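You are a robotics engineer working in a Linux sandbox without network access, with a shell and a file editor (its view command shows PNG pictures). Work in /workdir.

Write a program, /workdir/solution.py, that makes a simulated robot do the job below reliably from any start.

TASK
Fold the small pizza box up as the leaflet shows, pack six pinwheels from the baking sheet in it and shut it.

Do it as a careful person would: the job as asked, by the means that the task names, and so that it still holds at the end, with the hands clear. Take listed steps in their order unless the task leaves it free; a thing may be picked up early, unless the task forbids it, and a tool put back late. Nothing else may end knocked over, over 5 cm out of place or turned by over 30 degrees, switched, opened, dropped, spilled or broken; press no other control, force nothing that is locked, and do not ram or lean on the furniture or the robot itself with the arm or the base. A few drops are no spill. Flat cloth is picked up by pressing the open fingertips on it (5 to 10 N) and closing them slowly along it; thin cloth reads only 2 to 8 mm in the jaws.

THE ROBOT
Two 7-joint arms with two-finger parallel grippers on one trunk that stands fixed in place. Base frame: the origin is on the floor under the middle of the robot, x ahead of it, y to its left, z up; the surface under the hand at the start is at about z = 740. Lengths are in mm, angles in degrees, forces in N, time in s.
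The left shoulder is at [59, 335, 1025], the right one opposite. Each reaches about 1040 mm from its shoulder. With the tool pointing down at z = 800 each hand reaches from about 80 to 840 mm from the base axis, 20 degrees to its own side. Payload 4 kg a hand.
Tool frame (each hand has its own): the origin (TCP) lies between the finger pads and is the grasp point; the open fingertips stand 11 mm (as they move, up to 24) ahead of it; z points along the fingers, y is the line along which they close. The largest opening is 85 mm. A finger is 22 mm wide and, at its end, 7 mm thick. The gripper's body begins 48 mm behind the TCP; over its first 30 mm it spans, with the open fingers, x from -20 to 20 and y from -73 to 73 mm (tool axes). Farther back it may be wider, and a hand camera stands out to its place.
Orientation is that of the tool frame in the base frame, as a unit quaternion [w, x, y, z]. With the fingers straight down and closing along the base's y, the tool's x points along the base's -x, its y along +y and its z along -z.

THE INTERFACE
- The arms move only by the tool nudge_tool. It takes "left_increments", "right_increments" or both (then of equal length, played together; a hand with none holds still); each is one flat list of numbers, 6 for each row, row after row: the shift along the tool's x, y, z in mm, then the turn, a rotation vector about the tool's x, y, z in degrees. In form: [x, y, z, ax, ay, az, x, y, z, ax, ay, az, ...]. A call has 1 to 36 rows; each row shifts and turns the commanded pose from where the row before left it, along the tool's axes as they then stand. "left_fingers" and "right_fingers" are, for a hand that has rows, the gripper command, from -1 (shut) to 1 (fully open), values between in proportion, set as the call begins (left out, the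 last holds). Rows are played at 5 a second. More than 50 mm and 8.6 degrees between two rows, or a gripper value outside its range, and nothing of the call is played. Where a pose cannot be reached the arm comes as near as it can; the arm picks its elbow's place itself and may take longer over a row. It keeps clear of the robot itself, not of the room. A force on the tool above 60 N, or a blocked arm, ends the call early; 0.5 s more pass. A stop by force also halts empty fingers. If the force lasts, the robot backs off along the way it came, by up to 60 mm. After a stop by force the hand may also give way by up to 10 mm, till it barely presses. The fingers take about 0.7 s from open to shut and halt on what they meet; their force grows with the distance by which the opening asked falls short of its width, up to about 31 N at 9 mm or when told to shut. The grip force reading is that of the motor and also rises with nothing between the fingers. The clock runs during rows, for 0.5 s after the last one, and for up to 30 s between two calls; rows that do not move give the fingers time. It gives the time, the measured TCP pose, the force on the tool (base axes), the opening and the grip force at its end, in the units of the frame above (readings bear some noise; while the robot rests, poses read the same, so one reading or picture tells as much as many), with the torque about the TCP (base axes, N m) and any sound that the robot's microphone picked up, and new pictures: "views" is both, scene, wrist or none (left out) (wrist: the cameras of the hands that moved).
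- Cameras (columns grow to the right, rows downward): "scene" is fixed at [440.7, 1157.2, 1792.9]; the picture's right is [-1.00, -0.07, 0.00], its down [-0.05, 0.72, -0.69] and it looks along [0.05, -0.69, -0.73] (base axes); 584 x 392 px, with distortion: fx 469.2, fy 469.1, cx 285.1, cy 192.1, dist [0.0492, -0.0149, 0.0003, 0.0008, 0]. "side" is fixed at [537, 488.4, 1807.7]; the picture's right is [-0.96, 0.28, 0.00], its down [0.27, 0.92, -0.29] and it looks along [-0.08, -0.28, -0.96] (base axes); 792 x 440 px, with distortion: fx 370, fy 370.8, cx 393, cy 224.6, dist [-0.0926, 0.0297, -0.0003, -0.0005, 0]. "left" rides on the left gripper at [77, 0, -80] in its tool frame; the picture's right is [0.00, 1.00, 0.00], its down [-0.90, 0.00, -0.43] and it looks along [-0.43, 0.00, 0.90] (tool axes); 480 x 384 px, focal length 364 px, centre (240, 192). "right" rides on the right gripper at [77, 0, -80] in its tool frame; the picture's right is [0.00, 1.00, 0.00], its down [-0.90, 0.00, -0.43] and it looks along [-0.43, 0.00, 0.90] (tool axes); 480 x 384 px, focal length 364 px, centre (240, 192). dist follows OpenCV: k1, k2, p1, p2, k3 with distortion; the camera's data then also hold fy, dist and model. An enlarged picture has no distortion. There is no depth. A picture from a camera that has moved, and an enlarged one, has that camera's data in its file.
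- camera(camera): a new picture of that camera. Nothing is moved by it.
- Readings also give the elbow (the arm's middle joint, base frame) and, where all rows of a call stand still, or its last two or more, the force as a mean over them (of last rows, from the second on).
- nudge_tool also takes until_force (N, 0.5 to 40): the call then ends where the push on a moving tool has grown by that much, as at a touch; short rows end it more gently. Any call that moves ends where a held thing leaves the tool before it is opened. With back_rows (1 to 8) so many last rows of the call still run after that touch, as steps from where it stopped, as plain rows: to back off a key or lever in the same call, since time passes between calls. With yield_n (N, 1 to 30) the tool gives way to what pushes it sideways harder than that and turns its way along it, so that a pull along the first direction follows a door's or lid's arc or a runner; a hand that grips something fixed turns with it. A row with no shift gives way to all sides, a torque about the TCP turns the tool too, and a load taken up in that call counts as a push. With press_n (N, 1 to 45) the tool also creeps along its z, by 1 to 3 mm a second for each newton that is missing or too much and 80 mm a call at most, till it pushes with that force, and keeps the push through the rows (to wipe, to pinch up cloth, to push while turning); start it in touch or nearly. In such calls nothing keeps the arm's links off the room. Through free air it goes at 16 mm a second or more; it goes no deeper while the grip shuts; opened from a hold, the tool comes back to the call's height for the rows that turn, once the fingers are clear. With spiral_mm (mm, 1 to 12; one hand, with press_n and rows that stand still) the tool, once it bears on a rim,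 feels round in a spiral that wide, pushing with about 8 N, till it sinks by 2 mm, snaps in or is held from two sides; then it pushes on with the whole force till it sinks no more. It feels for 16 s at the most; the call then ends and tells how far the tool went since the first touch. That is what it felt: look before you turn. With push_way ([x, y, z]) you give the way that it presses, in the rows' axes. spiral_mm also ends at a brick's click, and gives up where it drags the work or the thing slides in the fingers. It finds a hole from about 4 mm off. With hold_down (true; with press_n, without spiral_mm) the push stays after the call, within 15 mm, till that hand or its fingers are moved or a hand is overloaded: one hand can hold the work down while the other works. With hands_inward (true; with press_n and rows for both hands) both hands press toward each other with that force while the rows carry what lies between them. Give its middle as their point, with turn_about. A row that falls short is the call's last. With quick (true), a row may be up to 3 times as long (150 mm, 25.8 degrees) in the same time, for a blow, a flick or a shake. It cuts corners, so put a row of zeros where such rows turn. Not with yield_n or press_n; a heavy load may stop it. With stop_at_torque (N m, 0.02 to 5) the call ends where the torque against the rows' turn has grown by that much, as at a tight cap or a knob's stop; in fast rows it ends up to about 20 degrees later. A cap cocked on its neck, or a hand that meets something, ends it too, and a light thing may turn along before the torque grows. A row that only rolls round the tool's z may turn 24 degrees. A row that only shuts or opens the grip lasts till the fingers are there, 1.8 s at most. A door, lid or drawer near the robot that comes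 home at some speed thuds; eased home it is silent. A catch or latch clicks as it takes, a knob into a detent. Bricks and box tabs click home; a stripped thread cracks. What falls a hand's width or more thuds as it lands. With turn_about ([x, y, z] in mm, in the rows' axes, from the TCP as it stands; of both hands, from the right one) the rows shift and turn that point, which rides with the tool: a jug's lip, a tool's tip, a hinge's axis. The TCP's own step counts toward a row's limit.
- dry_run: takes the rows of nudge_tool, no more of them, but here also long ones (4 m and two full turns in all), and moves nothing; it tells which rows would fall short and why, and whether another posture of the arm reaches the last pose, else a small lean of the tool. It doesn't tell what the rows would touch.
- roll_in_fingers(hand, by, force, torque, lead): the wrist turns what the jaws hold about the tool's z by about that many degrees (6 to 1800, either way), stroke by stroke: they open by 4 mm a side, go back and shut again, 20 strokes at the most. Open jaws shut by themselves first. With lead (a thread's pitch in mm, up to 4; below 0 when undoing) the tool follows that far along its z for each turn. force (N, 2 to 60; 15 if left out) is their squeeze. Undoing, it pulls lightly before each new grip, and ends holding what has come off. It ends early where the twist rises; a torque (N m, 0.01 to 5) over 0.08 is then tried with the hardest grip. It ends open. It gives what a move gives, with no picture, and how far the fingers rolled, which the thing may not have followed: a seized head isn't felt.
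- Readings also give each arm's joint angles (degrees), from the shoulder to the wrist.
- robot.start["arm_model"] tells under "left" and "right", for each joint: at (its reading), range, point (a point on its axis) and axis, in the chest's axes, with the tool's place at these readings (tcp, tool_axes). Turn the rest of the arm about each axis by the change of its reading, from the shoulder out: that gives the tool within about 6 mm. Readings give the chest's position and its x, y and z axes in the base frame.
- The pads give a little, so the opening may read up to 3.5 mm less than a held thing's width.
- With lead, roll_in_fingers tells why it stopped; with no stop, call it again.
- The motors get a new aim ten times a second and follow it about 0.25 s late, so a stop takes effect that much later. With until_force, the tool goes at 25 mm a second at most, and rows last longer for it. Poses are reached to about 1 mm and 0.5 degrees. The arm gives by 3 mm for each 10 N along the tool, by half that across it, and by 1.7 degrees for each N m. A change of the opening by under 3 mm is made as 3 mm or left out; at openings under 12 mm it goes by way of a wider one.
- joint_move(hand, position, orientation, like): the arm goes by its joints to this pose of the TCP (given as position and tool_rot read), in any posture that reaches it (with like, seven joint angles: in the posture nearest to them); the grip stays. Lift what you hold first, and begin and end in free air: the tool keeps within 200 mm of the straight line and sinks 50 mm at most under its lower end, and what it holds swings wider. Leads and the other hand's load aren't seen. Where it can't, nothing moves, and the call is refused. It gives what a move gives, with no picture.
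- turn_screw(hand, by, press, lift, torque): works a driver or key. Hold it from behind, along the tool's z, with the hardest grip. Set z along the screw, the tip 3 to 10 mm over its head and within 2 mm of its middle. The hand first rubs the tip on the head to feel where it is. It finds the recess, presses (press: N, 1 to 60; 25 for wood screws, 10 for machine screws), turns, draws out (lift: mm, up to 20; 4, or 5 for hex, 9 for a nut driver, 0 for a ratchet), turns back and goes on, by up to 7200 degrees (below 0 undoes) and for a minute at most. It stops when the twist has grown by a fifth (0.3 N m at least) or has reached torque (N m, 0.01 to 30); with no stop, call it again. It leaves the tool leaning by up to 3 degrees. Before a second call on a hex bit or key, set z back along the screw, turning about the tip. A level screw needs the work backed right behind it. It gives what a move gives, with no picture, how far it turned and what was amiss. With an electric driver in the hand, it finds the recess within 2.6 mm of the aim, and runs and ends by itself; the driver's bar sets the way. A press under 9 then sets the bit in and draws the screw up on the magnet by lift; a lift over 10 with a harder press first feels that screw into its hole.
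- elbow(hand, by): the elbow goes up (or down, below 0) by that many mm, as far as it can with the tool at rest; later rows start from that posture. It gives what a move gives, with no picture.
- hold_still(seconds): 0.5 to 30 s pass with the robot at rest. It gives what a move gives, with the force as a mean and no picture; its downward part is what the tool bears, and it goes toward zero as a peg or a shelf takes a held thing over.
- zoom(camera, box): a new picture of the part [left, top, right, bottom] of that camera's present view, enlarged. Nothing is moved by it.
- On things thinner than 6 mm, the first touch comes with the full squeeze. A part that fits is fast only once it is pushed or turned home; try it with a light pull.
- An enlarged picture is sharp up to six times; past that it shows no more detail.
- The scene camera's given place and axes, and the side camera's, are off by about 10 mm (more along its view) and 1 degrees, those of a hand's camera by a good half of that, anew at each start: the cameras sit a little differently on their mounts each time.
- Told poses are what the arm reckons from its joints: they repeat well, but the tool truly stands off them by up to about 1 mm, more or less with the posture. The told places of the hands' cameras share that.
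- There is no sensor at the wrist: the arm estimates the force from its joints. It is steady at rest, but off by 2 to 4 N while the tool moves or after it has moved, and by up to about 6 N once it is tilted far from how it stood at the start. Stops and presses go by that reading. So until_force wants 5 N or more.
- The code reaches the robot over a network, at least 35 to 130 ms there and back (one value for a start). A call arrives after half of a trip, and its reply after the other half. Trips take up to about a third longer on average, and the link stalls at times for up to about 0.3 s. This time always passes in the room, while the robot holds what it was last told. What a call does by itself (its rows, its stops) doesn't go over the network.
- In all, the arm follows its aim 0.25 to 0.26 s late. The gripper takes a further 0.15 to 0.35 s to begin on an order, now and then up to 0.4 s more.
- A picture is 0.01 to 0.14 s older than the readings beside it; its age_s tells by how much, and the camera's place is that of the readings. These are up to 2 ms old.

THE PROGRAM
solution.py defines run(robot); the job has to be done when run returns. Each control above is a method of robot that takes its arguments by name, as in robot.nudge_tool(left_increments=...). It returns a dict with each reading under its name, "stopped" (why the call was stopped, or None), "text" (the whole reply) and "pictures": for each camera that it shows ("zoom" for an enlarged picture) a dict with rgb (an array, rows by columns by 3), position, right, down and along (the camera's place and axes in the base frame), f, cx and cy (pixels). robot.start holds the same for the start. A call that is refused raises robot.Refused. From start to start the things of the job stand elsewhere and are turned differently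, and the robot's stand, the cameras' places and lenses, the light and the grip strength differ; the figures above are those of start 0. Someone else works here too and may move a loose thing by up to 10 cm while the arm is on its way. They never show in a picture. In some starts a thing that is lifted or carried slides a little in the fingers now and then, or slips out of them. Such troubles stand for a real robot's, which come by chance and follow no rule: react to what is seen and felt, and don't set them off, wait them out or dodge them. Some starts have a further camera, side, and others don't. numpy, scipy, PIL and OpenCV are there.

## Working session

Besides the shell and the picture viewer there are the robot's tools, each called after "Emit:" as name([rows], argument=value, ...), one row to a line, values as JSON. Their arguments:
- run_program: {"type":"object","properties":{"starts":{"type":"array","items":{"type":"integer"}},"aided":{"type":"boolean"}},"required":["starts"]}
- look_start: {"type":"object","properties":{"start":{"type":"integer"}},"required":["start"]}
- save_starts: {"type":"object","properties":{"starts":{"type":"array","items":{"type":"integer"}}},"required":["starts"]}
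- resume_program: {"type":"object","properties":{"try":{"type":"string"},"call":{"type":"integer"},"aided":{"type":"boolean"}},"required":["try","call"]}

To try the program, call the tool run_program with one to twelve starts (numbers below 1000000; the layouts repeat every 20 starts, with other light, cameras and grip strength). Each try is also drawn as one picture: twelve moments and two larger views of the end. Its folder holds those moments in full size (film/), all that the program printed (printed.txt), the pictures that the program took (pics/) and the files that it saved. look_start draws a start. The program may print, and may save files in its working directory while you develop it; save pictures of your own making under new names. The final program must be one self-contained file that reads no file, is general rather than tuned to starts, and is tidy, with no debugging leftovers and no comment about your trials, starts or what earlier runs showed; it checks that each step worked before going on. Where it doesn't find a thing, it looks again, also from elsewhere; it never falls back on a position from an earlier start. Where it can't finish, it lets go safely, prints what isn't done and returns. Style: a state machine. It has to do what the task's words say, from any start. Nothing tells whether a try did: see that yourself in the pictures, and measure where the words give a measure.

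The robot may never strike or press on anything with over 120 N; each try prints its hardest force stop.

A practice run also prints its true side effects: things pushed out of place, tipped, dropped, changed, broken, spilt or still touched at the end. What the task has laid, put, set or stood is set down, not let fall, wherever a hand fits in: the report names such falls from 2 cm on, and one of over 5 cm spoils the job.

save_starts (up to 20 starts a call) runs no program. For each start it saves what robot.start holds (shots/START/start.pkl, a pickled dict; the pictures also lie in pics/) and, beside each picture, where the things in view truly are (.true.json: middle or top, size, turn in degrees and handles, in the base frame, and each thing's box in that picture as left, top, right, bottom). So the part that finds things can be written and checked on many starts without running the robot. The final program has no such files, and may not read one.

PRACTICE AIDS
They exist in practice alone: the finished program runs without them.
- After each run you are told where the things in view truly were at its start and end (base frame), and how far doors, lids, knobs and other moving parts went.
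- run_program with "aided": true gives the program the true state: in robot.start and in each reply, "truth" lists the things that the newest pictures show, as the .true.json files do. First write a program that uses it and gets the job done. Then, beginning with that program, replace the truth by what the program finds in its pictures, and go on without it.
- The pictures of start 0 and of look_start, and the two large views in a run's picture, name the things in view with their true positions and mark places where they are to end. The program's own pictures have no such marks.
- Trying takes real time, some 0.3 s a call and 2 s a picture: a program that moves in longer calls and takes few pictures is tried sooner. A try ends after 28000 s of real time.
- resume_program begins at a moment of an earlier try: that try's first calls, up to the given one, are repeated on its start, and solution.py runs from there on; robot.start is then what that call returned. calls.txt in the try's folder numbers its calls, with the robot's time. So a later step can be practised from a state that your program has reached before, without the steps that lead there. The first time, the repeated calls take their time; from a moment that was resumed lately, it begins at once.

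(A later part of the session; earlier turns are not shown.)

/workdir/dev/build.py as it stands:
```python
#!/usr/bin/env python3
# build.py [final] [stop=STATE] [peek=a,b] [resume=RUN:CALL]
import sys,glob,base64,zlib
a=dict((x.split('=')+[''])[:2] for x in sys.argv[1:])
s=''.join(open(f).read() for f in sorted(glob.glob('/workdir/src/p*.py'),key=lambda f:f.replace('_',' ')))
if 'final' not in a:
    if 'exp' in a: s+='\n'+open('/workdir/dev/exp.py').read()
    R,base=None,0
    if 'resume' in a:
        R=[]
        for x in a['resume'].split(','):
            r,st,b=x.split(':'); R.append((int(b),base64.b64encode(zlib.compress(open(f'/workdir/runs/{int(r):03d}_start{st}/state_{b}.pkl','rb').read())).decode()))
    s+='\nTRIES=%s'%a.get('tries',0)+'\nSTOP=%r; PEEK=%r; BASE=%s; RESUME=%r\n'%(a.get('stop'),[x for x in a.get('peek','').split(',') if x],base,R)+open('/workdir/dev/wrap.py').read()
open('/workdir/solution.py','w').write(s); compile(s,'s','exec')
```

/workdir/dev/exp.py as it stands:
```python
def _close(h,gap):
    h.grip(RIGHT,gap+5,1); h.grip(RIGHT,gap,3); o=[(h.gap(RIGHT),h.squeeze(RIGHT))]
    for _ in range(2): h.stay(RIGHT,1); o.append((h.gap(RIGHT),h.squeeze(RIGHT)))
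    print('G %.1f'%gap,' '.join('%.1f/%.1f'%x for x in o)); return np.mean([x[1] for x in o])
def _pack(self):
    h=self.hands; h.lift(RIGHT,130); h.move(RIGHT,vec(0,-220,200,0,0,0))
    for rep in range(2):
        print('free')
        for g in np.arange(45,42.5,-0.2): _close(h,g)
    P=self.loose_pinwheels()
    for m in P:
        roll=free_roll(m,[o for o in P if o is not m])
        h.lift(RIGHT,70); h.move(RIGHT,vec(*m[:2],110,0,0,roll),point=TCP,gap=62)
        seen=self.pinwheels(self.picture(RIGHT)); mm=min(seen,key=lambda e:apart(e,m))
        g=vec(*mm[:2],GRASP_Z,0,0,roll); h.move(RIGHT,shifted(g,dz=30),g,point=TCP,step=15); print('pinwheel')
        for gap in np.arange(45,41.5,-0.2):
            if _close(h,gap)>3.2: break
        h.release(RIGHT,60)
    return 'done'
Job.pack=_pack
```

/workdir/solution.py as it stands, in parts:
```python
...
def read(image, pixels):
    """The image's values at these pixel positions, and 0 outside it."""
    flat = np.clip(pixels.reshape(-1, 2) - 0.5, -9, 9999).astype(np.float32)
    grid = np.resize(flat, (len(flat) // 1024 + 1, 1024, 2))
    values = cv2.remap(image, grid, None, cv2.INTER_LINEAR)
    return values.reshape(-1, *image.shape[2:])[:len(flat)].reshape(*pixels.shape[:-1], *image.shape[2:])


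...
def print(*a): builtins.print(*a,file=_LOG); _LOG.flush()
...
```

```bash
cd /workdir && python3 dev/build.py final && python3 - <<'E'
import ast,re
from collections import Counter
s=open('/workdir/solution.py').read(); t=ast.parse(s)
use=Counter()
for n in ast.walk(t):
    if isinstance(n,ast.Name) and isinstance(n.ctx,ast.Load): use[n.id]+=1
    if isinstance(n,ast.Attribute) and isinstance(n.ctx,ast.Load): use[n.attr]+=1
    if isinstance(n,ast.Constant) and isinstance(n.value,str): use[n.value]+=1
defs=set()
for n in ast.walk(t):
    if isinstance(n,(ast.FunctionDef,ast.ClassDef)): defs.add(n.name)
    if isinstance(n,ast.Name) and isinstance(n.ctx,ast.Store): defs.add(n.id)
    if isinstance(n,ast.Attribute) and isinstance(n.ctx,ast.Store): defs.add(n.attr)
    if isinstance(n,ast.alias): defs.add((n.asname or n.name).split('.')[0])
print('unused',sorted(d for d in defs if not use[d]))
for f in ast.walk(t):
    if isinstance(f,ast.FunctionDef):
        loads={n.id for n in ast.walk(f) if isinstance(n,ast.Name) and isinstance(n.ctx,ast.Load)}
        st={n.id for n in ast.walk(f) if isinstance(n,ast.Name) and isinstance(n.ctx,ast.Store)}|{a.arg for a in f.args.args}
        if st-loads-{'_','self'}: print(f.name,st-loads-{'_','self'})
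print(len(s.splitlines()),max(map(len,s.splitlines())))
print(re.findall(r'(?i)truth|open\(|pickle|debug|start \d|run ?0\d|trial|print\(.*',s))
E
grep -n '#' solution.py | grep -v -- '-----'; cp solution.py /tmp/final_088.py; md5sum solution.py
```

```text
unused ['__getitem__', '__init__']
search {'score'}
1778 120
['print(f"{state}: {trouble}")', 'print("The box is folded, packed with six pinwheels and shut.")', 'print(f"Not done: {state.replace(\'_\', \' \')} and the steps after it.")', 'print(f"letting go: {trouble}")']
21:NEAR, FAR = -1, 1                 # the two sides of the box, as signs of u
92:DOUBLE_WALL = -98.3               # middle of the locked front wall
326:    panel: np.ndarray             # number of the panel
327:    flat: np.ndarray              # the point on the flat blank
328:    point: np.ndarray             # the point in the base frame
329:    outward: np.ndarray           # square to the edge and to the line of sight
399:    share: float                  # of the contour points in view, those that lie on a step
400:    spread: float                 # how loosely the pictures fix the box's place, mm
401:    panel_shares: dict            # the same share for each panel with enough points in view
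409:WIDE_REACHES = (28, 20, 14, 10, 8, 5, 3, 3, 2)             # for a camera that is not calibrated yet
520:# Room that the blank and the hands need: rows of (u, v, clearance).
622:TCP, TIP = vec(0, 0, 0), vec(0, 0, 24)      # points of the tool: its origin, and the tip of the shut fingers
626:WRIST, ARM_LENGTH = vec(0, 0, -310), 722.0  # the wrist as a point of the tool, and its reach from the shoulder
628:HOME = {LEFT: ([480, 170, 1080], [3, 26, -32, 76, 14, 82, 145]),          # the TCP's place and the joint angles
699:    # readings
746:    # moves
1157:GRASP_Z, HOVER_Z, OVER_WALL_Z = 32.0, 85.0, 92.0          # heights of the TCP
1321:# After trouble in a state: the state to go on with, and the panels that may have been left at any angle.
1384:    # looking
1456:    # states
5e3e453fef101b8a88370c54c1efbe62  solution.py
```

Emit:
run_program(starts=[4205,7326,9147,2468,3589,6711,8832,1953,5042,7164,3270,9917])

```text
start 4205: the program ran to its end; ended at 1111 s after 632 calls; force stops 0; side effects: none; picture: runs/088_start4205/film.png
truly, at the start (base frame, mm): small pizza box middle [393.0, 239.0, 741.0], turned 10.0 degrees; pinwheel middle [494.0, -196.0, 755.0], turned -129.0 degrees; small pizza box inside top [393.0, 240.0, 743.0], turned 10.0 degrees; pinwheel middle [664.0, -143.0, 755.0], turned 178.0 degrees; pinwheel middle [548.0, -253.0, 755.0], turned 113.0 degrees; pinwheel middle [610.0, -86.0, 755.0], turned -126.0 degrees; pinwheel middle [552.0, -141.0, 755.0], turned 124.0 degrees; pinwheel middle [606.0, -198.0, 755.0], turned -43.0 degrees; baking sheet middle [579.0, -170.0, 744.0], turned 133.0 degrees; small pizza box front wall middle [415.0, 114.0, 741.0], turned to -0.0 degrees (shut 90.0, open 0.0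); small pizza box wall top middle [420.0, 87.0, 741.0], turned to -0.0 degrees (shut 90.0, open 0.0); small pizza box inner wall middle [425.0, 60.0, 741.0], turned to 0.0 degrees (shut 90.0, open 0.0); small pizza box right front ear middle [535.0, 134.0, 741.0], turned to -0.0 degrees (shut 90.0, open 0.0); small pizza box left front ear middle [296.0, 92.0, 741.0], turned to -0.0 degrees (shut 90.0, open 0.0); small pizza box right side middle [513.0, 260.0, 741.0], turned to 0.0 degrees (shut 90.0, open 0.0); small pizza box left side middle [274.0, 217.0, 741.0], turned to 0.0 degrees (shut 90.0, open 0.0)
truly, at the end (base frame, mm): small pizza box middle [470.0, 120.0, 741.0], turned 3.0 degrees; pinwheel middle [522.0, 165.0, 754.0], turned -125.0 degrees; small pizza box inside top [470.0, 122.0, 743.0], turned 3.0 degrees; pinwheel middle [464.0, 160.0, 754.0], turned 123.0 degrees; pinwheel middle [410.0, 159.0, 754.0], turned 177.0 degrees; pinwheel middle [526.0, 97.0, 754.0], turned -129.0 degrees; pinwheel middle [467.0, 93.0, 754.0], turned -44.0 degrees; pinwheel middle [416.0, 90.0, 754.0], turned 112.0 degrees; baking sheet middle [579.0, -170.0, 744.0], turned 133.0 degrees; small pizza box wall top middle [475.0, 22.0, 791.0], turned to 89.0 degrees (shut 90.0, open 0.0); small pizza box front wall middle [476.0, 19.0, 766.0], turned to 89.4 degrees (shut 90.0, open 0.0); small pizza box inner wall middle [475.0, 26.0, 767.0], turned to 90.2 degrees (shut 90.0, open 0.0); small pizza box left front ear middle [408.0, 18.0, 766.0], turned to 89.6 degrees (shut 90.0, open 0.0); small pizza box lid flap middle [475.0, 29.0, 764.0], turned to 88.9 degrees (shut 90.0, open 0.0); small pizza box right front ear middle [543.0, 26.0, 766.0], turned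 to 89.6 degrees (shut 90.0, open 0.0); small pizza box back wall middle [464.0, 221.0, 766.0], turned to 90.3 degrees (shut 90.0, open 0.0)
truly, parts that move: small pizza box front wall turns from 90 (shut) to 0 (open) degrees: -0 at the start, -0.1 to 90.6 on the way, 89.4 at the end; small pizza box wall top turns from 90 (shut) to 0 (open) degrees: -0 at the start, -0 to 100.3 on the way, 89 at the end; small pizza box inner wall turns from 90 (shut) to 0 (open) degrees: 0 at the start, -0.9 to 110.2 on the way, 90.2 at the end; small pizza box right front ear turns from 90 (shut) to 0 (open) degrees: -0 at the start, -11.9 to 136.4 on the way, 89.6 at the end; small pizza box left front ear turns from 90 (shut) to 0 (open) degrees: -0 at the start, -18.1 to 139.8 on the way, 89.6 at the end; small pizza box right side turns from 90 (shut) to 0 (open) degrees: 0 at the start, 0 to 140.2 on the way, 89.5 at the end; small pizza box left side turns from 90 (shut) to 0 (open) degrees: 0 at the start, 0 to 142.6 on the way, 89.4 at the end; small pizza box lid turns from 90 (shut) to 0 (open) degrees: 0 at the start, -2.9 to 91.4 on the way, 91.4 at the end
fold_back_ears: the box could not be made out
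The box is folded, packed with six pinwheels and shut.

start 7326: the program ran to its end; ended at 1004 s after 567 calls; force stops 0; side effects: none; picture: runs/088_start7326/film.png
truly, at the start (base frame, mm): small pizza box middle [376.0, 48.0, 741.0], turned 1.0 degrees; pinwheel middle [476.0, -429.0, 755.0], turned -42.0 degrees; small pizza box inside top [376.0, 50.0, 743.0], turned 1.0 degrees; pinwheel middle [373.0, -307.0, 755.0], turned -39.0 degrees; pinwheel middle [535.0, -379.0, 755.0], turned -161.0 degrees; pinwheel middle [484.0, -318.0, 755.0], turned 44.0 degrees; pinwheel middle [424.0, -368.0, 755.0], turned -150.0 degrees; pinwheel middle [432.0, -257.0, 755.0], turned -95.0 degrees; small pizza box front wall middle [378.0, -78.0, 741.0], turned to -0.0 degrees (shut 90.0, open 0.0); small pizza box wall top middle [379.0, -106.0, 741.0], turned to -0.0 degrees (shut 90.0, open 0.0); baking sheet middle [454.0, -343.0, 744.0], turned -140.0 degrees; small pizza box inner wall middle [379.0, -134.0, 741.0], turned to 0.0 degrees (shut 90.0, open 0.0); small pizza box left front ear middle [257.0, -82.0, 741.0], turned to -0.0 degrees (shut 90.0, open 0.0); small pizza box right front ear middle [499.0, -77.0, 741.0], turned to -0.0 degrees (shut 90.0, open 0.0); small pizza box left side middle [255.0, 46.0, 741.0], turned to 0.0 degrees (shut 90.0, open 0.0); small pizza box right side middle [497.0, 50.0, 741.0], turned to 0.0 degrees (shut 90.0, open 0.0)
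truly, at the end (base frame, mm): small pizza box middle [454.0, 115.0, 741.0], turned 1.0 degrees; pinwheel middle [508.0, 158.0, 754.0], turned -96.0 degrees; small pizza box inside top [454.0, 117.0, 743.0], turned 1.0 degrees; pinwheel middle [455.0, 158.0, 754.0], turned -40.0 degrees; pinwheel middle [395.0, 157.0, 754.0], turned 43.0 degrees; pinwheel middle [509.0, 89.0, 754.0], turned -151.0 degrees; pinwheel middle [452.0, 87.0, 754.0], turned -162.0 degrees; pinwheel middle [397.0, 86.0, 754.0], turned -43.0 degrees; baking sheet middle [454.0, -343.0, 744.0], turned -140.0 degrees; small pizza box wall top middle [456.0, 17.0, 791.0], turned to 87.5 degrees (shut 90.0, open 0.0); small pizza box front wall middle [456.0, 14.0, 766.0], turned to 89.4 degrees (shut 90.0, open 0.0); small pizza box inner wall middle [456.0, 21.0, 767.0], turned to 91.7 degrees (shut 90.0, open 0.0); small pizza box left front ear middle [388.0, 16.0, 766.0], turned to 89.6 degrees (shut 90.0, open 0.0); small pizza box lid flap middle [456.0, 24.0, 765.0], turned to 88.9 degrees (shut 90.0, open 0.0); small pizza box right front ear middle [523.0, 18.0, 766.0], turned to 89.6 degrees (shut 90.0, open 0.0); small pizza box back wall middle [452.0, 217.0, 766.0], turned to 90.3 degrees (shut 90.0, open 0.0)
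truly, parts that move: small pizza box front wall turns from 90 (shut) to 0 (open) degrees: -0 at the start, -0.1 to 90.6 on the way, 89.4 at the end; small pizza box wall top turns from 90 (shut) to 0 (open) degrees: -0 at the start, -0 to 101.4 on the way, 87.5 at the end; small pizza box inner wall turns from 90 (shut) to 0 (open) degrees: 0 at the start, 0 to 111 on the way, 91.7 at the end; small pizza box left front ear turns from 90 (shut) to 0 (open) degrees: -0 at the start, -18.9 to 135.5 on the way, 89.6 at the end; small pizza box right front ear turns from 90 (shut) to 0 (open) degrees: -0 at the start, -12.3 to 135.5 on the way, 89.6 at the end; small pizza box left side turns from 90 (shut) to 0 (open) degrees: 0 at the start, 0 to 142.9 on the way, 89.3 at the end; small pizza box right side turns from 90 (shut) to 0 (open) degrees: 0 at the start, 0 to 140.5 on the way, 89.2 at the end; small pizza box right back ear turns from 90 (shut) to 0 (open) degrees: 0 at the start, -12.3 to 149.1 on the way, 89.8 at the end
The box is folded, packed with six pinwheels and shut.

start 9147: the program ran to its end; ended at 946 s after 541 calls; force stops 0; side effects: none; picture: runs/088_start9147/film.png
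truly, at the start (base frame, mm): small pizza box middle [453.0, 176.0, 741.0], turned 0.0 degrees; pinwheel middle [374.0, -187.0, 755.0], turned 144.0 degrees; small pizza box inside top [453.0, 178.0, 743.0], turned 0.0 degrees; pinwheel middle [408.0, -294.0, 755.0], turned 133.0 degrees; pinwheel middle [480.0, -151.0, 755.0], turned -162.0 degrees; pinwheel middle [444.0, -222.0, 755.0], turned -23.0 degrees; pinwheel middle [338.0, -259.0, 755.0], turned -109.0 degrees; pinwheel middle [410.0, -116.0, 755.0], turned -106.0 degrees; small pizza box right front ear middle [574.0, 48.0, 741.0], turned to -0.0 degrees (shut 90.0, open 0.0); small pizza box front wall middle [453.0, 50.0, 741.0], turned to -0.0 degrees (shut 90.0, open 0.0); small pizza box right side middle [575.0, 176.0, 741.0], turned to 0.0 degrees (shut 90.0, open 0.0); baking sheet middle [409.0, -205.0, 744.0], turned 153.0 degrees; small pizza box wall top middle [452.0, 22.0, 741.0], turned to -0.0 degrees (shut 90.0, open 0.0); small pizza box inner wall middle [452.0, -5.0, 741.0], turned to 0.0 degrees (shut 90.0, open 0.0); pizza box leaflet middle [775.0, 113.0, 873.0], turned -94.0 degrees; small pizza box left front ear middle [332.0, 50.0, 741.0], turned to -0.0 degrees (shut 90.0, open 0.0)
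truly, at the end (base frame, mm): small pizza box middle [460.0, 118.0, 741.0], turned 0.0 degrees; pinwheel middle [514.0, 158.0, 754.0], turned -104.0 degrees; small pizza box inside top [460.0, 120.0, 743.0], turned 0.0 degrees; pinwheel middle [459.0, 160.0, 754.0], turned -162.0 degrees; pinwheel middle [404.0, 158.0, 754.0], turned 143.0 degrees; pinwheel middle [513.0, 91.0, 754.0], turned -24.0 degrees; pinwheel middle [457.0, 89.0, 754.0], turned -109.0 degrees; pinwheel middle [404.0, 90.0, 754.0], turned 132.0 degrees; baking sheet middle [409.0, -205.0, 744.0], turned 153.0 degrees; small pizza box wall top middle [460.0, 19.0, 791.0], turned to 87.6 degrees (shut 90.0, open 0.0); small pizza box front wall middle [460.0, 16.0, 766.0], turned to 89.4 degrees (shut 90.0, open 0.0); small pizza box left front ear middle [393.0, 19.0, 766.0], turned to 89.6 degrees (shut 90.0, open 0.0); small pizza box inner wall middle [460.0, 23.0, 767.0], turned to 91.6 degrees (shut 90.0, open 0.0); small pizza box lid flap middle [460.0, 27.0, 765.0], turned to 88.3 degrees (shut 90.0, open 0.0); small pizza box right front ear middle [528.0, 20.0, 766.0], turned to 89.6 degrees (shut 90.0, open 0.0); small pizza box back wall middle [460.0, 220.0, 766.0], turned to 89.8 degrees (shut 90.0, open 0.0)
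truly, parts that move: small pizza box right front ear turns from 90 (shut) to 0 (open) degrees: -0 at the start, -12 to 136.9 on the way, 89.6 at the end; small pizza box front wall turns from 90 (shut) to 0 (open) degrees: -0 at the start, -0.1 to 90.6 on the way, 89.4 at the end; small pizza box right side turns from 90 (shut) to 0 (open) degrees: 0 at the start, 0 to 140.3 on the way, 89.4 at the end; small pizza box wall top turns from 90 (shut) to 0 (open) degrees: -0 at the start, -0 to 100.9 on the way, 87.6 at the end; small pizza box inner wall turns from 90 (shut) to 0 (open) degrees: 0 at the start, -0.2 to 112.3 on the way, 91.6 at the end; small pizza box left front ear turns from 90 (shut) to 0 (open) degrees: -0 at the start, -16.9 to 138.1 on the way, 89.6 at the end; small pizza box right back ear turns from 90 (shut) to 0 (open) degrees: 0 at the start, -12 to 147.8 on the way, 89.6 at the end; small pizza box back wall turns from 90 (shut) to 0 (open) degrees: -0 at the start, -0 to 90.2 on the way, 89.8 at the end
The box is folded, packed with six pinwheels and shut.

start 2468: the program ran to its end; ended at 1008 s after 575 calls; force stops 0; side effects: none; picture: runs/088_start2468/film.png
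truly, at the start (base frame, mm): small pizza box middle [402.0, 193.0, 741.0], turned -13.0 degrees; pinwheel middle [485.0, -168.0, 755.0], turned 67.0 degrees; small pizza box inside top [403.0, 195.0, 743.0], turned -13.0 degrees; pinwheel middle [450.0, -238.0, 755.0], turned -126.0 degrees; pinwheel middle [379.0, -203.0, 755.0], turned -16.0 degrees; pinwheel middle [414.0, -133.0, 755.0], turned -72.0 degrees; pinwheel middle [522.0, -274.0, 755.0], turned -19.0 degrees; pinwheel middle [557.0, -204.0, 755.0], turned -137.0 degrees; small pizza box right side middle [521.0, 166.0, 741.0], turned to 0.0 degrees (shut 90.0, open 0.0); small pizza box right front ear middle [492.0, 42.0, 741.0], turned to -0.0 degrees (shut 90.0, open 0.0); small pizza box right back ear middle [548.0, 289.0, 741.0], turned to 0.0 degrees (shut 90.0, open 0.0); pizza box leaflet middle [751.0, 184.0, 873.0], turned -103.0 degrees; small pizza box front wall middle [374.0, 70.0, 741.0], turned to -0.0 degrees (shut 90.0, open 0.0); small pizza box back wall middle [430.0, 316.0, 741.0], turned to -0.0 degrees (shut 90.0, open 0.0); small pizza box wall top middle [368.0, 43.0, 741.0], turned to -0.0 degrees (shut 90.0, open 0.0); baking sheet middle [468.0, -203.0, 744.0], turned -116.0 degrees
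truly, at the end (base frame, mm): small pizza box middle [412.0, 115.0, 741.0], turned -4.0 degrees; pinwheel middle [469.0, 150.0, 754.0], turned -73.0 degrees; small pizza box inside top [412.0, 117.0, 743.0], turned -4.0 degrees; pinwheel middle [411.0, 154.0, 754.0], turned 67.0 degrees; pinwheel middle [358.0, 159.0, 754.0], turned -138.0 degrees; pinwheel middle [466.0, 82.0, 754.0], turned -16.0 degrees; pinwheel middle [406.0, 85.0, 754.0], turned -128.0 degrees; pinwheel middle [353.0, 90.0, 754.0], turned -20.0 degrees; baking sheet middle [468.0, -203.0, 744.0], turned -116.0 degrees; small pizza box wall top middle [405.0, 17.0, 791.0], turned to 88.7 degrees (shut 90.0, open 0.0); small pizza box front wall middle [405.0, 14.0, 766.0], turned to 89.4 degrees (shut 90.0, open 0.0); small pizza box inner wall middle [405.0, 21.0, 767.0], turned to 90.5 degrees (shut 90.0, open 0.0); small pizza box left front ear middle [338.0, 22.0, 766.0], turned to 89.6 degrees (shut 90.0, open 0.0); small pizza box lid flap middle [406.0, 24.0, 764.0], turned to 88.2 degrees (shut 90.0, open 0.0); small pizza box right front ear middle [473.0, 13.0, 766.0], turned to 89.6 degrees (shut 90.0, open 0.0); small pizza box back wall middle [418.0, 217.0, 766.0], turned to 89.9 degrees (shut 90.0, open 0.0)
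truly, parts that move: small pizza box right side turns from 90 (shut) to 0 (open) degrees: 0 at the start, 0 to 140.9 on the way, 89.4 at the end; small pizza box right front ear turns from 90 (shut) to 0 (open) degrees: -0 at the start, -13.2 to 136.5 on the way, 89.6 at the end; small pizza box right back ear turns from 90 (shut) to 0 (open) degrees: 0 at the start, -13.2 to 148.1 on the way, 89.6 at the end; small pizza box front wall turns from 90 (shut) to 0 (open) degrees: -0 at the start, -0.1 to 90.6 on the way, 89.4 at the end; small pizza box back wall turns from 90 (shut) to 0 (open) degrees: -0 at the start, -0 to 90.4 on the way, 89.9 at the end; small pizza box wall top turns from 90 (shut) to 0 (open) degrees: -0 at the start, -0 to 98.7 on the way, 88.7 at the end; small pizza box inner wall turns from 90 (shut) to 0 (open) degrees: 0 at the start, -0.9 to 110.2 on the way, 90.5 at the end; small pizza box left front ear turns from 90 (shut) to 0 (open) degrees: -0 at the start, -18.9 to 135.3 on the way, 89.6 at the end
The box is folded, packed with six pinwheels and shut.

start 3589: the program ran to its end; ended at 1081 s after 589 calls; force stops 0; side effects: none; picture: runs/088_start3589/film.png
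truly, at the start (base frame, mm): small pizza box middle [456.0, 140.0, 741.0], turned -16.0 degrees; pinwheel middle [471.0, -337.0, 755.0], turned -76.0 degrees; small pizza box inside top [457.0, 141.0, 743.0], turned -16.0 degrees; pinwheel middle [512.0, -233.0, 755.0], turned -87.0 degrees; pinwheel middle [366.0, -298.0, 755.0], turned -21.0 degrees; pinwheel middle [439.0, -265.0, 755.0], turned 118.0 degrees; pinwheel middle [544.0, -304.0, 755.0], turned 32.0 degrees; pinwheel middle [397.0, -369.0, 755.0], turned 35.0 degrees; small pizza box wall top middle [414.0, -8.0, 741.0], turned to -0.0 degrees (shut 90.0, open 0.0); small pizza box front wall middle [421.0, 18.0, 741.0], turned to -0.0 degrees (shut 90.0, open 0.0); small pizza box inner wall middle [406.0, -35.0, 741.0], turned to 0.0 degrees (shut 90.0, open 0.0); small pizza box left front ear middle [305.0, 51.0, 741.0], turned to -0.0 degrees (shut 90.0, open 0.0); small pizza box right front ear middle [537.0, -16.0, 741.0], turned to -0.0 degrees (shut 90.0, open 0.0); small pizza box left side middle [340.0, 173.0, 741.0], turned to 0.0 degrees (shut 90.0, open 0.0); small pizza box right side middle [573.0, 106.0, 741.0], turned to 0.0 degrees (shut 90.0, open 0.0); baking sheet middle [455.0, -301.0, 744.0], turned -66.0 degrees
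truly, at the end (base frame, mm): small pizza box middle [445.0, 118.0, 741.0], turned 1.0 degrees; pinwheel middle [499.0, 158.0, 754.0], turned -87.0 degrees; small pizza box inside top [445.0, 120.0, 743.0], turned 1.0 degrees; pinwheel middle [443.0, 158.0, 754.0], turned 118.0 degrees; pinwheel middle [389.0, 158.0, 754.0], turned -24.0 degrees; pinwheel middle [497.0, 89.0, 754.0], turned 30.0 degrees; pinwheel middle [443.0, 88.0, 754.0], turned -76.0 degrees; pinwheel middle [388.0, 88.0, 754.0], turned 34.0 degrees; baking sheet middle [455.0, -301.0, 744.0], turned -66.0 degrees; small pizza box wall top middle [447.0, 19.0, 791.0], turned to 87.6 degrees (shut 90.0, open 0.0); small pizza box front wall middle [447.0, 16.0, 766.0], turned to 89.4 degrees (shut 90.0, open 0.0); small pizza box inner wall middle [447.0, 23.0, 767.0], turned to 91.6 degrees (shut 90.0, open 0.0); small pizza box left front ear middle [379.0, 19.0, 766.0], turned to 89.6 degrees (shut 90.0, open 0.0); small pizza box lid flap middle [447.0, 27.0, 765.0], turned to 88.2 degrees (shut 90.0, open 0.0); small pizza box right front ear middle [514.0, 20.0, 766.0], turned to 89.6 degrees (shut 90.0, open 0.0); small pizza box back wall middle [444.0, 220.0, 766.0], turned to 89.7 degrees (shut 90.0, open 0.0)
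truly, parts that move: small pizza box wall top turns from 90 (shut) to 0 (open) degrees: -0 at the start, -0 to 98.7 on the way, 87.6 at the end; small pizza box front wall turns from 90 (shut) to 0 (open) degrees: -0 at the start, -0.1 to 90.6 on the way, 89.4 at the end; small pizza box inner wall turns from 90 (shut) to 0 (open) degrees: 0 at the start, 0 to 111.1 on the way, 91.6 at the end; small pizza box left front ear turns from 90 (shut) to 0 (open) degrees: -0 at the start, -17.7 to 138.3 on the way, 89.6 at the end; small pizza box right front ear turns from 90 (shut) to 0 (open) degrees: -0 at the start, -12.6 to 136.6 on the way, 89.6 at the end; small pizza box left side turns from 90 (shut) to 0 (open) degrees: 0 at the start, 0 to 142.4 on the way, 89.4 at the end; small pizza box right side turns from 90 (shut) to 0 (open) degrees: 0 at the start, 0 to 140.6 on the way, 89.4 at the end; small pizza box back wall turns from 90 (shut) to 0 (open) degrees: -0 at the start, -0 to 90.4 on the way, 89.7 at the end
The box is folded, packed with six pinwheels and shut.

start 6711: the program ran to its end; ended at 1124 s after 621 calls; force stops 0; side effects: none; picture: runs/088_start6711/film.png
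truly, at the start (base frame, mm): small pizza box middle [442.0, 171.0, 741.0], turned 20.0 degrees; pinwheel middle [473.0, -279.0, 755.0], turned -80.0 degrees; small pizza box inside top [441.0, 173.0, 743.0], turned 20.0 degrees; pinwheel middle [522.0, -179.0, 755.0], turned -91.0 degrees; pinwheel middle [548.0, -252.0, 755.0], turned 27.0 degrees; pinwheel middle [397.0, -305.0, 755.0], turned 30.0 degrees; pinwheel middle [371.0, -232.0, 755.0], turned -26.0 degrees; pinwheel middle [447.0, -205.0, 755.0], turned 113.0 degrees; pizza box leaflet middle [731.0, 160.0, 873.0], turned -95.0 degrees; small pizza box right side middle [555.0, 213.0, 741.0], turned to 0.0 degrees (shut 90.0, open 0.0); small pizza box right front ear middle [600.0, 94.0, 741.0], turned to -0.0 degrees (shut 90.0, open 0.0); small pizza box front wall middle [486.0, 53.0, 741.0], turned to -0.0 degrees (shut 90.0, open 0.0); small pizza box wall top middle [496.0, 27.0, 741.0], turned to -0.0 degrees (shut 90.0, open 0.0); baking sheet middle [460.0, -242.0, 744.0], turned -71.0 degrees; small pizza box inner wall middle [505.0, 1.0, 741.0], turned to 0.0 degrees (shut 90.0, open 0.0); small pizza box right back ear middle [511.0, 331.0, 741.0], turned to 0.0 degrees (shut 90.0, open 0.0)
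truly, at the end (base frame, mm): small pizza box middle [432.0, 119.0, 741.0], turned -1.0 degrees; pinwheel middle [487.0, 158.0, 754.0], turned -92.0 degrees; small pizza box inside top [432.0, 120.0, 743.0], turned -1.0 degrees; pinwheel middle [434.0, 160.0, 754.0], turned 112.0 degrees; pinwheel middle [379.0, 162.0, 754.0], turned -28.0 degrees; pinwheel middle [486.0, 89.0, 754.0], turned 25.0 degrees; pinwheel middle [431.0, 91.0, 754.0], turned -81.0 degrees; pinwheel middle [376.0, 92.0, 754.0], turned 28.0 degrees; baking sheet middle [460.0, -242.0, 744.0], turned -71.0 degrees; small pizza box wall top middle [430.0, 20.0, 791.0], turned to 87.0 degrees (shut 90.0, open 0.0); small pizza box front wall middle [430.0, 17.0, 766.0], turned to 89.4 degrees (shut 90.0, open 0.0); small pizza box left front ear middle [362.0, 22.0, 766.0], turned to 89.6 degrees (shut 90.0, open 0.0); small pizza box inner wall middle [430.0, 24.0, 767.0], turned to 92.1 degrees (shut 90.0, open 0.0); small pizza box lid flap middle [430.0, 27.0, 765.0], turned to 89.0 degrees (shut 90.0, open 0.0); small pizza box right front ear middle [497.0, 19.0, 766.0], turned to 89.6 degrees (shut 90.0, open 0.0); small pizza box back wall middle [434.0, 220.0, 766.0], turned to 90.2 degrees (shut 90.0, open 0.0)
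truly, parts that move: small pizza box right side turns from 90 (shut) to 0 (open) degrees: 0 at the start, 0 to 141 on the way, 89.3 at the end; small pizza box right front ear turns from 90 (shut) to 0 (open) degrees: -0 at the start, -13.5 to 133.2 on the way, 89.6 at the end; small pizza box front wall turns from 90 (shut) to 0 (open) degrees: -0 at the start, -0.1 to 90.6 on the way, 89.4 at the end; small pizza box wall top turns from 90 (shut) to 0 (open) degrees: -0 at the start, -0 to 98.4 on the way, 87 at the end; small pizza box inner wall turns from 90 (shut) to 0 (open) degrees: 0 at the start, 0 to 110.5 on the way, 92.1 at the end; small pizza box right back ear turns from 90 (shut) to 0 (open) degrees: 0 at the start, -13.4 to 147.7 on the way, 89.7 at the end; small pizza box back wall turns from 90 (shut) to 0 (open) degrees: -0 at the start, -0 to 90.5 on the way, 90.2 at the end; small pizza box left side turns from 90 (shut) to 0 (open) degrees: 0 at the start, 0 to 140.6 on the way, 89.3 at the end
The box is folded, packed with six pinwheels and shut.

start 8832: the program ran to its end; ended at 1020 s after 575 calls; force stops 0; side effects: none; picture: runs/088_start8832/film.png
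truly, at the start (base frame, mm): small pizza box middle [331.0, 171.0, 741.0], turned 4.0 degrees; pinwheel middle [397.0, -261.0, 755.0], turned 149.0 degrees; small pizza box inside top [331.0, 173.0, 743.0], turned 4.0 degrees; pinwheel middle [499.0, -215.0, 755.0], turned -157.0 degrees; pinwheel middle [426.0, -186.0, 755.0], turned -101.0 degrees; pinwheel middle [440.0, -364.0, 755.0], turned 138.0 degrees; pinwheel middle [469.0, -289.0, 755.0], turned -18.0 degrees; pinwheel middle [367.0, -335.0, 755.0], turned -104.0 degrees; small pizza box right front ear middle [460.0, 52.0, 741.0], turned to -0.0 degrees (shut 90.0, open 0.0); small pizza box wall top middle [341.0, 17.0, 741.0], turned to -0.0 degrees (shut 90.0, open 0.0); small pizza box inner wall middle [343.0, -10.0, 741.0], turned to 0.0 degrees (shut 90.0, open 0.0); small pizza box front wall middle [339.0, 45.0, 741.0], turned to -0.0 degrees (shut 90.0, open 0.0); small pizza box right side middle [452.0, 179.0, 741.0], turned to 0.0 degrees (shut 90.0, open 0.0); baking sheet middle [433.0, -275.0, 744.0], turned 158.0 degrees; pizza box leaflet middle [745.0, 107.0, 873.0], turned -78.0 degrees; small pizza box left front ear middle [219.0, 36.0, 741.0], turned to -0.0 degrees (shut 90.0, open 0.0)
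truly, at the end (base frame, mm): small pizza box middle [427.0, 115.0, 741.0], turned 5.0 degrees; pinwheel middle [477.0, 160.0, 754.0], turned -100.0 degrees; small pizza box inside top [427.0, 117.0, 743.0], turned 5.0 degrees; pinwheel middle [423.0, 156.0, 754.0], turned -156.0 degrees; pinwheel middle [367.0, 151.0, 754.0], turned 148.0 degrees; pinwheel middle [482.0, 90.0, 754.0], turned -18.0 degrees; pinwheel middle [427.0, 88.0, 754.0], turned -103.0 degrees; pinwheel middle [372.0, 82.0, 754.0], turned 138.0 degrees; baking sheet middle [433.0, -275.0, 744.0], turned 158.0 degrees; small pizza box wall top middle [435.0, 17.0, 791.0], turned to 89.2 degrees (shut 90.0, open 0.0); small pizza box front wall middle [435.0, 14.0, 766.0], turned to 89.4 degrees (shut 90.0, open 0.0); small pizza box left front ear middle [368.0, 12.0, 766.0], turned to 89.6 degrees (shut 90.0, open 0.0); small pizza box inner wall middle [435.0, 21.0, 767.0], turned to 90.0 degrees (shut 90.0, open 0.0); small pizza box lid flap middle [434.0, 24.0, 765.0], turned to 89.0 degrees (shut 90.0, open 0.0); small pizza box right front ear middle [502.0, 22.0, 766.0], turned to 89.6 degrees (shut 90.0, open 0.0); small pizza box back wall middle [419.0, 216.0, 766.0], turned to 90.3 degrees (shut 90.0, open 0.0)
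truly, parts that move: small pizza box right front ear turns from 90 (shut) to 0 (open) degrees: -0 at the start, -14.4 to 133.7 on the way, 89.6 at the end; small pizza box wall top turns from 90 (shut) to 0 (open) degrees: -0 at the start, -0 to 99.9 on the way, 89.2 at the end; small pizza box inner wall turns from 90 (shut) to 0 (open) degrees: 0 at the start, 0 to 110.2 on the way, 90 at the end; small pizza box front wall turns from 90 (shut) to 0 (open) degrees: -0 at the start, -0.1 to 90.6 on the way, 89.4 at the end; small pizza box right side turns from 90 (shut) to 0 (open) degrees: 0 at the start, 0 to 141.4 on the way, 89.2 at the end; small pizza box left front ear turns from 90 (shut) to 0 (open) degrees: -0 at the start, -13.9 to 136.7 on the way, 89.6 at the end; small pizza box right back ear turns from 90 (shut) to 0 (open) degrees: 0 at the start, -14.4 to 144.9 on the way, 89.8 at the end; small pizza box back wall turns from 90 (shut) to 0 (open) degrees: -0 at the start, -0 to 90.5 on the way, 90.3 at the end
The box is folded, packed with six pinwheels and shut.

start 1953: the program ran to its end; ended at 1008 s after 557 calls; force stops 0; side effects: none; picture: runs/088_start1953/film.png
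truly, at the start (base frame, mm): small pizza box middle [397.0, 183.0, 741.0], turned -15.0 degrees; pinwheel middle [414.0, -204.0, 755.0], turned -120.0 degrees; small pizza box inside top [398.0, 184.0, 743.0], turned -15.0 degrees; pinwheel middle [347.0, -159.0, 755.0], turned 36.0 degrees; pinwheel middle [480.0, -249.0, 755.0], turned 101.0 degrees; pinwheel middle [391.0, -95.0, 755.0], turned 154.0 degrees; pinwheel middle [457.0, -139.0, 755.0], turned 47.0 degrees; pinwheel middle [523.0, -184.0, 755.0], turned 157.0 degrees; small pizza box wall top middle [358.0, 34.0, 741.0], turned to -0.0 degrees (shut 90.0, open 0.0); small pizza box front wall middle [365.0, 61.0, 741.0], turned to -0.0 degrees (shut 90.0, open 0.0); small pizza box inner wall middle [351.0, 7.0, 741.0], turned to 0.0 degrees (shut 90.0, open 0.0); small pizza box right front ear middle [482.0, 29.0, 741.0], turned to -0.0 degrees (shut 90.0, open 0.0); small pizza box left front ear middle [248.0, 90.0, 741.0], turned to -0.0 degrees (shut 90.0, open 0.0); small pizza box right side middle [515.0, 152.0, 741.0], turned to 0.0 degrees (shut 90.0, open 0.0); baking sheet middle [435.0, -172.0, 744.0], turned 56.0 degrees; small pizza box left side middle [280.0, 214.0, 741.0], turned to 0.0 degrees (shut 90.0, open 0.0)
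truly, at the end (base frame, mm): small pizza box middle [436.0, 113.0, 741.0], turned -1.0 degrees; pinwheel middle [492.0, 150.0, 754.0], turned 153.0 degrees; small pizza box inside top [436.0, 115.0, 743.0], turned -1.0 degrees; pinwheel middle [437.0, 151.0, 754.0], turned 48.0 degrees; pinwheel middle [380.0, 154.0, 754.0], turned 35.0 degrees; pinwheel middle [490.0, 81.0, 754.0], turned 156.0 degrees; pinwheel middle [432.0, 84.0, 754.0], turned -120.0 degrees; pinwheel middle [380.0, 84.0, 754.0], turned 101.0 degrees; baking sheet middle [435.0, -172.0, 744.0], turned 56.0 degrees; small pizza box wall top middle [434.0, 15.0, 791.0], turned to 88.2 degrees (shut 90.0, open 0.0); small pizza box front wall middle [434.0, 12.0, 766.0], turned to 89.4 degrees (shut 90.0, open 0.0); small pizza box left front ear middle [366.0, 17.0, 766.0], turned to 89.6 degrees (shut 90.0, open 0.0); small pizza box inner wall middle [434.0, 19.0, 767.0], turned to 91.0 degrees (shut 90.0, open 0.0); small pizza box lid flap middle [434.0, 22.0, 765.0], turned to 88.6 degrees (shut 90.0, open 0.0); small pizza box right front ear middle [501.0, 13.0, 766.0], turned to 89.6 degrees (shut 90.0, open 0.0); small pizza box back wall middle [439.0, 215.0, 766.0], turned to 90.0 degrees (shut 90.0, open 0.0)
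truly, parts that move: small pizza box wall top turns from 90 (shut) to 0 (open) degrees: -0 at the start, -0 to 101.3 on the way, 88.2 at the end; small pizza box front wall turns from 90 (shut) to 0 (open) degrees: -0 at the start, -0.1 to 90.6 on the way, 89.4 at the end; small pizza box inner wall turns from 90 (shut) to 0 (open) degrees: 0 at the start, -0.1 to 112.3 on the way, 91 at the end; small pizza box right front ear turns from 90 (shut) to 0 (open) degrees: -0 at the start, -13.9 to 133.1 on the way, 89.6 at the end; small pizza box left front ear turns from 90 (shut) to 0 (open) degrees: -0 at the start, -13.1 to 134.8 on the way, 89.6 at the end; small pizza box right side turns from 90 (shut) to 0 (open) degrees: 0 at the start, 0 to 141.2 on the way, 89.3 at the end; small pizza box left side turns from 90 (shut) to 0 (open) degrees: 0 at the start, 0 to 140.8 on the way, 89.3 at the end; small pizza box right back ear turns from 90 (shut) to 0 (open) degrees: 0 at the start, -13.9 to 150.4 on the way, 89.6 at the end
The box is folded, packed with six pinwheels and shut.

start 5042: the program ran to its end; ended at 1069 s after 619 calls; force stops 0; side effects: none; picture: runs/088_start5042/film.png
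truly, at the start (base frame, mm): small pizza box middle [546.0, 216.0, 741.0], turned 30.0 degrees; pinwheel middle [683.0, -251.0, 755.0], turned -59.0 degrees; small pizza box inside top [545.0, 218.0, 743.0], turned 30.0 degrees; pinwheel middle [724.0, -146.0, 755.0], turned 27.0 degrees; pinwheel middle [693.0, -73.0, 755.0], turned -112.0 degrees; pinwheel middle [652.0, -177.0, 755.0], turned -167.0 degrees; pinwheel middle [621.0, -103.0, 755.0], turned -56.0 degrees; pinwheel middle [755.0, -220.0, 755.0], turned -178.0 degrees; small pizza box left side middle [441.0, 156.0, 741.0], turned to 0.0 degrees (shut 90.0, open 0.0); small pizza box back wall middle [484.0, 326.0, 741.0], turned to -0.0 degrees (shut 90.0, open 0.0); small pizza box left back ear middle [379.0, 266.0, 741.0], turned to 0.0 degrees (shut 90.0, open 0.0); small pizza box front wall middle [608.0, 107.0, 741.0], turned to -0.0 degrees (shut 90.0, open 0.0); small pizza box right side middle [651.0, 276.0, 741.0], turned to 0.0 degrees (shut 90.0, open 0.0); small pizza box left front ear middle [504.0, 46.0, 741.0], turned to 0.0 degrees (shut 90.0, open 0.0); small pizza box wall top middle [622.0, 82.0, 741.0], turned to -0.0 degrees (shut 90.0, open 0.0); small pizza box right back ear middle [589.0, 385.0, 741.0], turned to 0.0 degrees (shut 90.0, open 0.0)
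truly, at the end (base frame, mm): small pizza box middle [563.0, 118.0, 741.0], turned 9.0 degrees; pinwheel middle [611.0, 168.0, 754.0], turned -56.0 degrees; small pizza box inside top [563.0, 120.0, 743.0], turned 9.0 degrees; pinwheel middle [553.0, 158.0, 754.0], turned -113.0 degrees; pinwheel middle [500.0, 148.0, 754.0], turned 27.0 degrees; pinwheel middle [621.0, 98.0, 754.0], turned -168.0 degrees; pinwheel middle [567.0, 89.0, 754.0], turned -176.0 degrees; pinwheel middle [512.0, 83.0, 754.0], turned -60.0 degrees; baking sheet middle [688.0, -162.0, 744.0], turned -157.0 degrees; small pizza box wall top middle [579.0, 21.0, 791.0], turned to 87.1 degrees (shut 90.0, open 0.0); small pizza box front wall middle [579.0, 18.0, 766.0], turned to 89.4 degrees (shut 90.0, open 0.0); small pizza box left front ear middle [512.0, 10.0, 766.0], turned to 89.6 degrees (shut 90.0, open 0.0); small pizza box inner wall middle [578.0, 25.0, 767.0], turned to 92.1 degrees (shut 90.0, open 0.0); small pizza box lid flap middle [577.0, 28.0, 765.0], turned to 88.4 degrees (shut 90.0, open 0.0); small pizza box right front ear middle [645.0, 32.0, 766.0], turned to 89.6 degrees (shut 90.0, open 0.0); small pizza box back wall middle [547.0, 219.0, 766.0], turned to 89.9 degrees (shut 90.0, open 0.0)
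truly, parts that move: small pizza box left side turns from 90 (shut) to 0 (open) degrees: 0 at the start, 0 to 141.4 on the way, 89.4 at the end; small pizza box back wall turns from 90 (shut) to 0 (open) degrees: -0 at the start, -0 to 90.5 on the way, 89.9 at the end; small pizza box left back ear turns from 90 (shut) to 0 (open) degrees: 0 at the start, -14.2 to 146.5 on the way, 89.6 at the end; small pizza box front wall turns from 90 (shut) to 0 (open) degrees: -0 at the start, -0 to 90.6 on the way, 89.4 at the end; small pizza box right side turns from 90 (shut) to 0 (open) degrees: 0 at the start, 0 to 140.5 on the way, 89.3 at the end; small pizza box left front ear turns from 90 (shut) to 0 (open) degrees: 0 at the start, -14.2 to 137.7 on the way, 89.6 at the end; small pizza box wall top turns from 90 (shut) to 0 (open) degrees: -0 at the start, -0 to 98 on the way, 87.1 at the end; small pizza box right back ear turns from 90 (shut) to 0 (open) degrees: 0 at the start, -12.4 to 146.8 on the way, 89.6 at the end
The box is folded, packed with six pinwheels and shut.

start 7164: the program ran to its end; ended at 994 s after 550 calls; force stops 0; side effects: none; picture: runs/088_start7164/film.png
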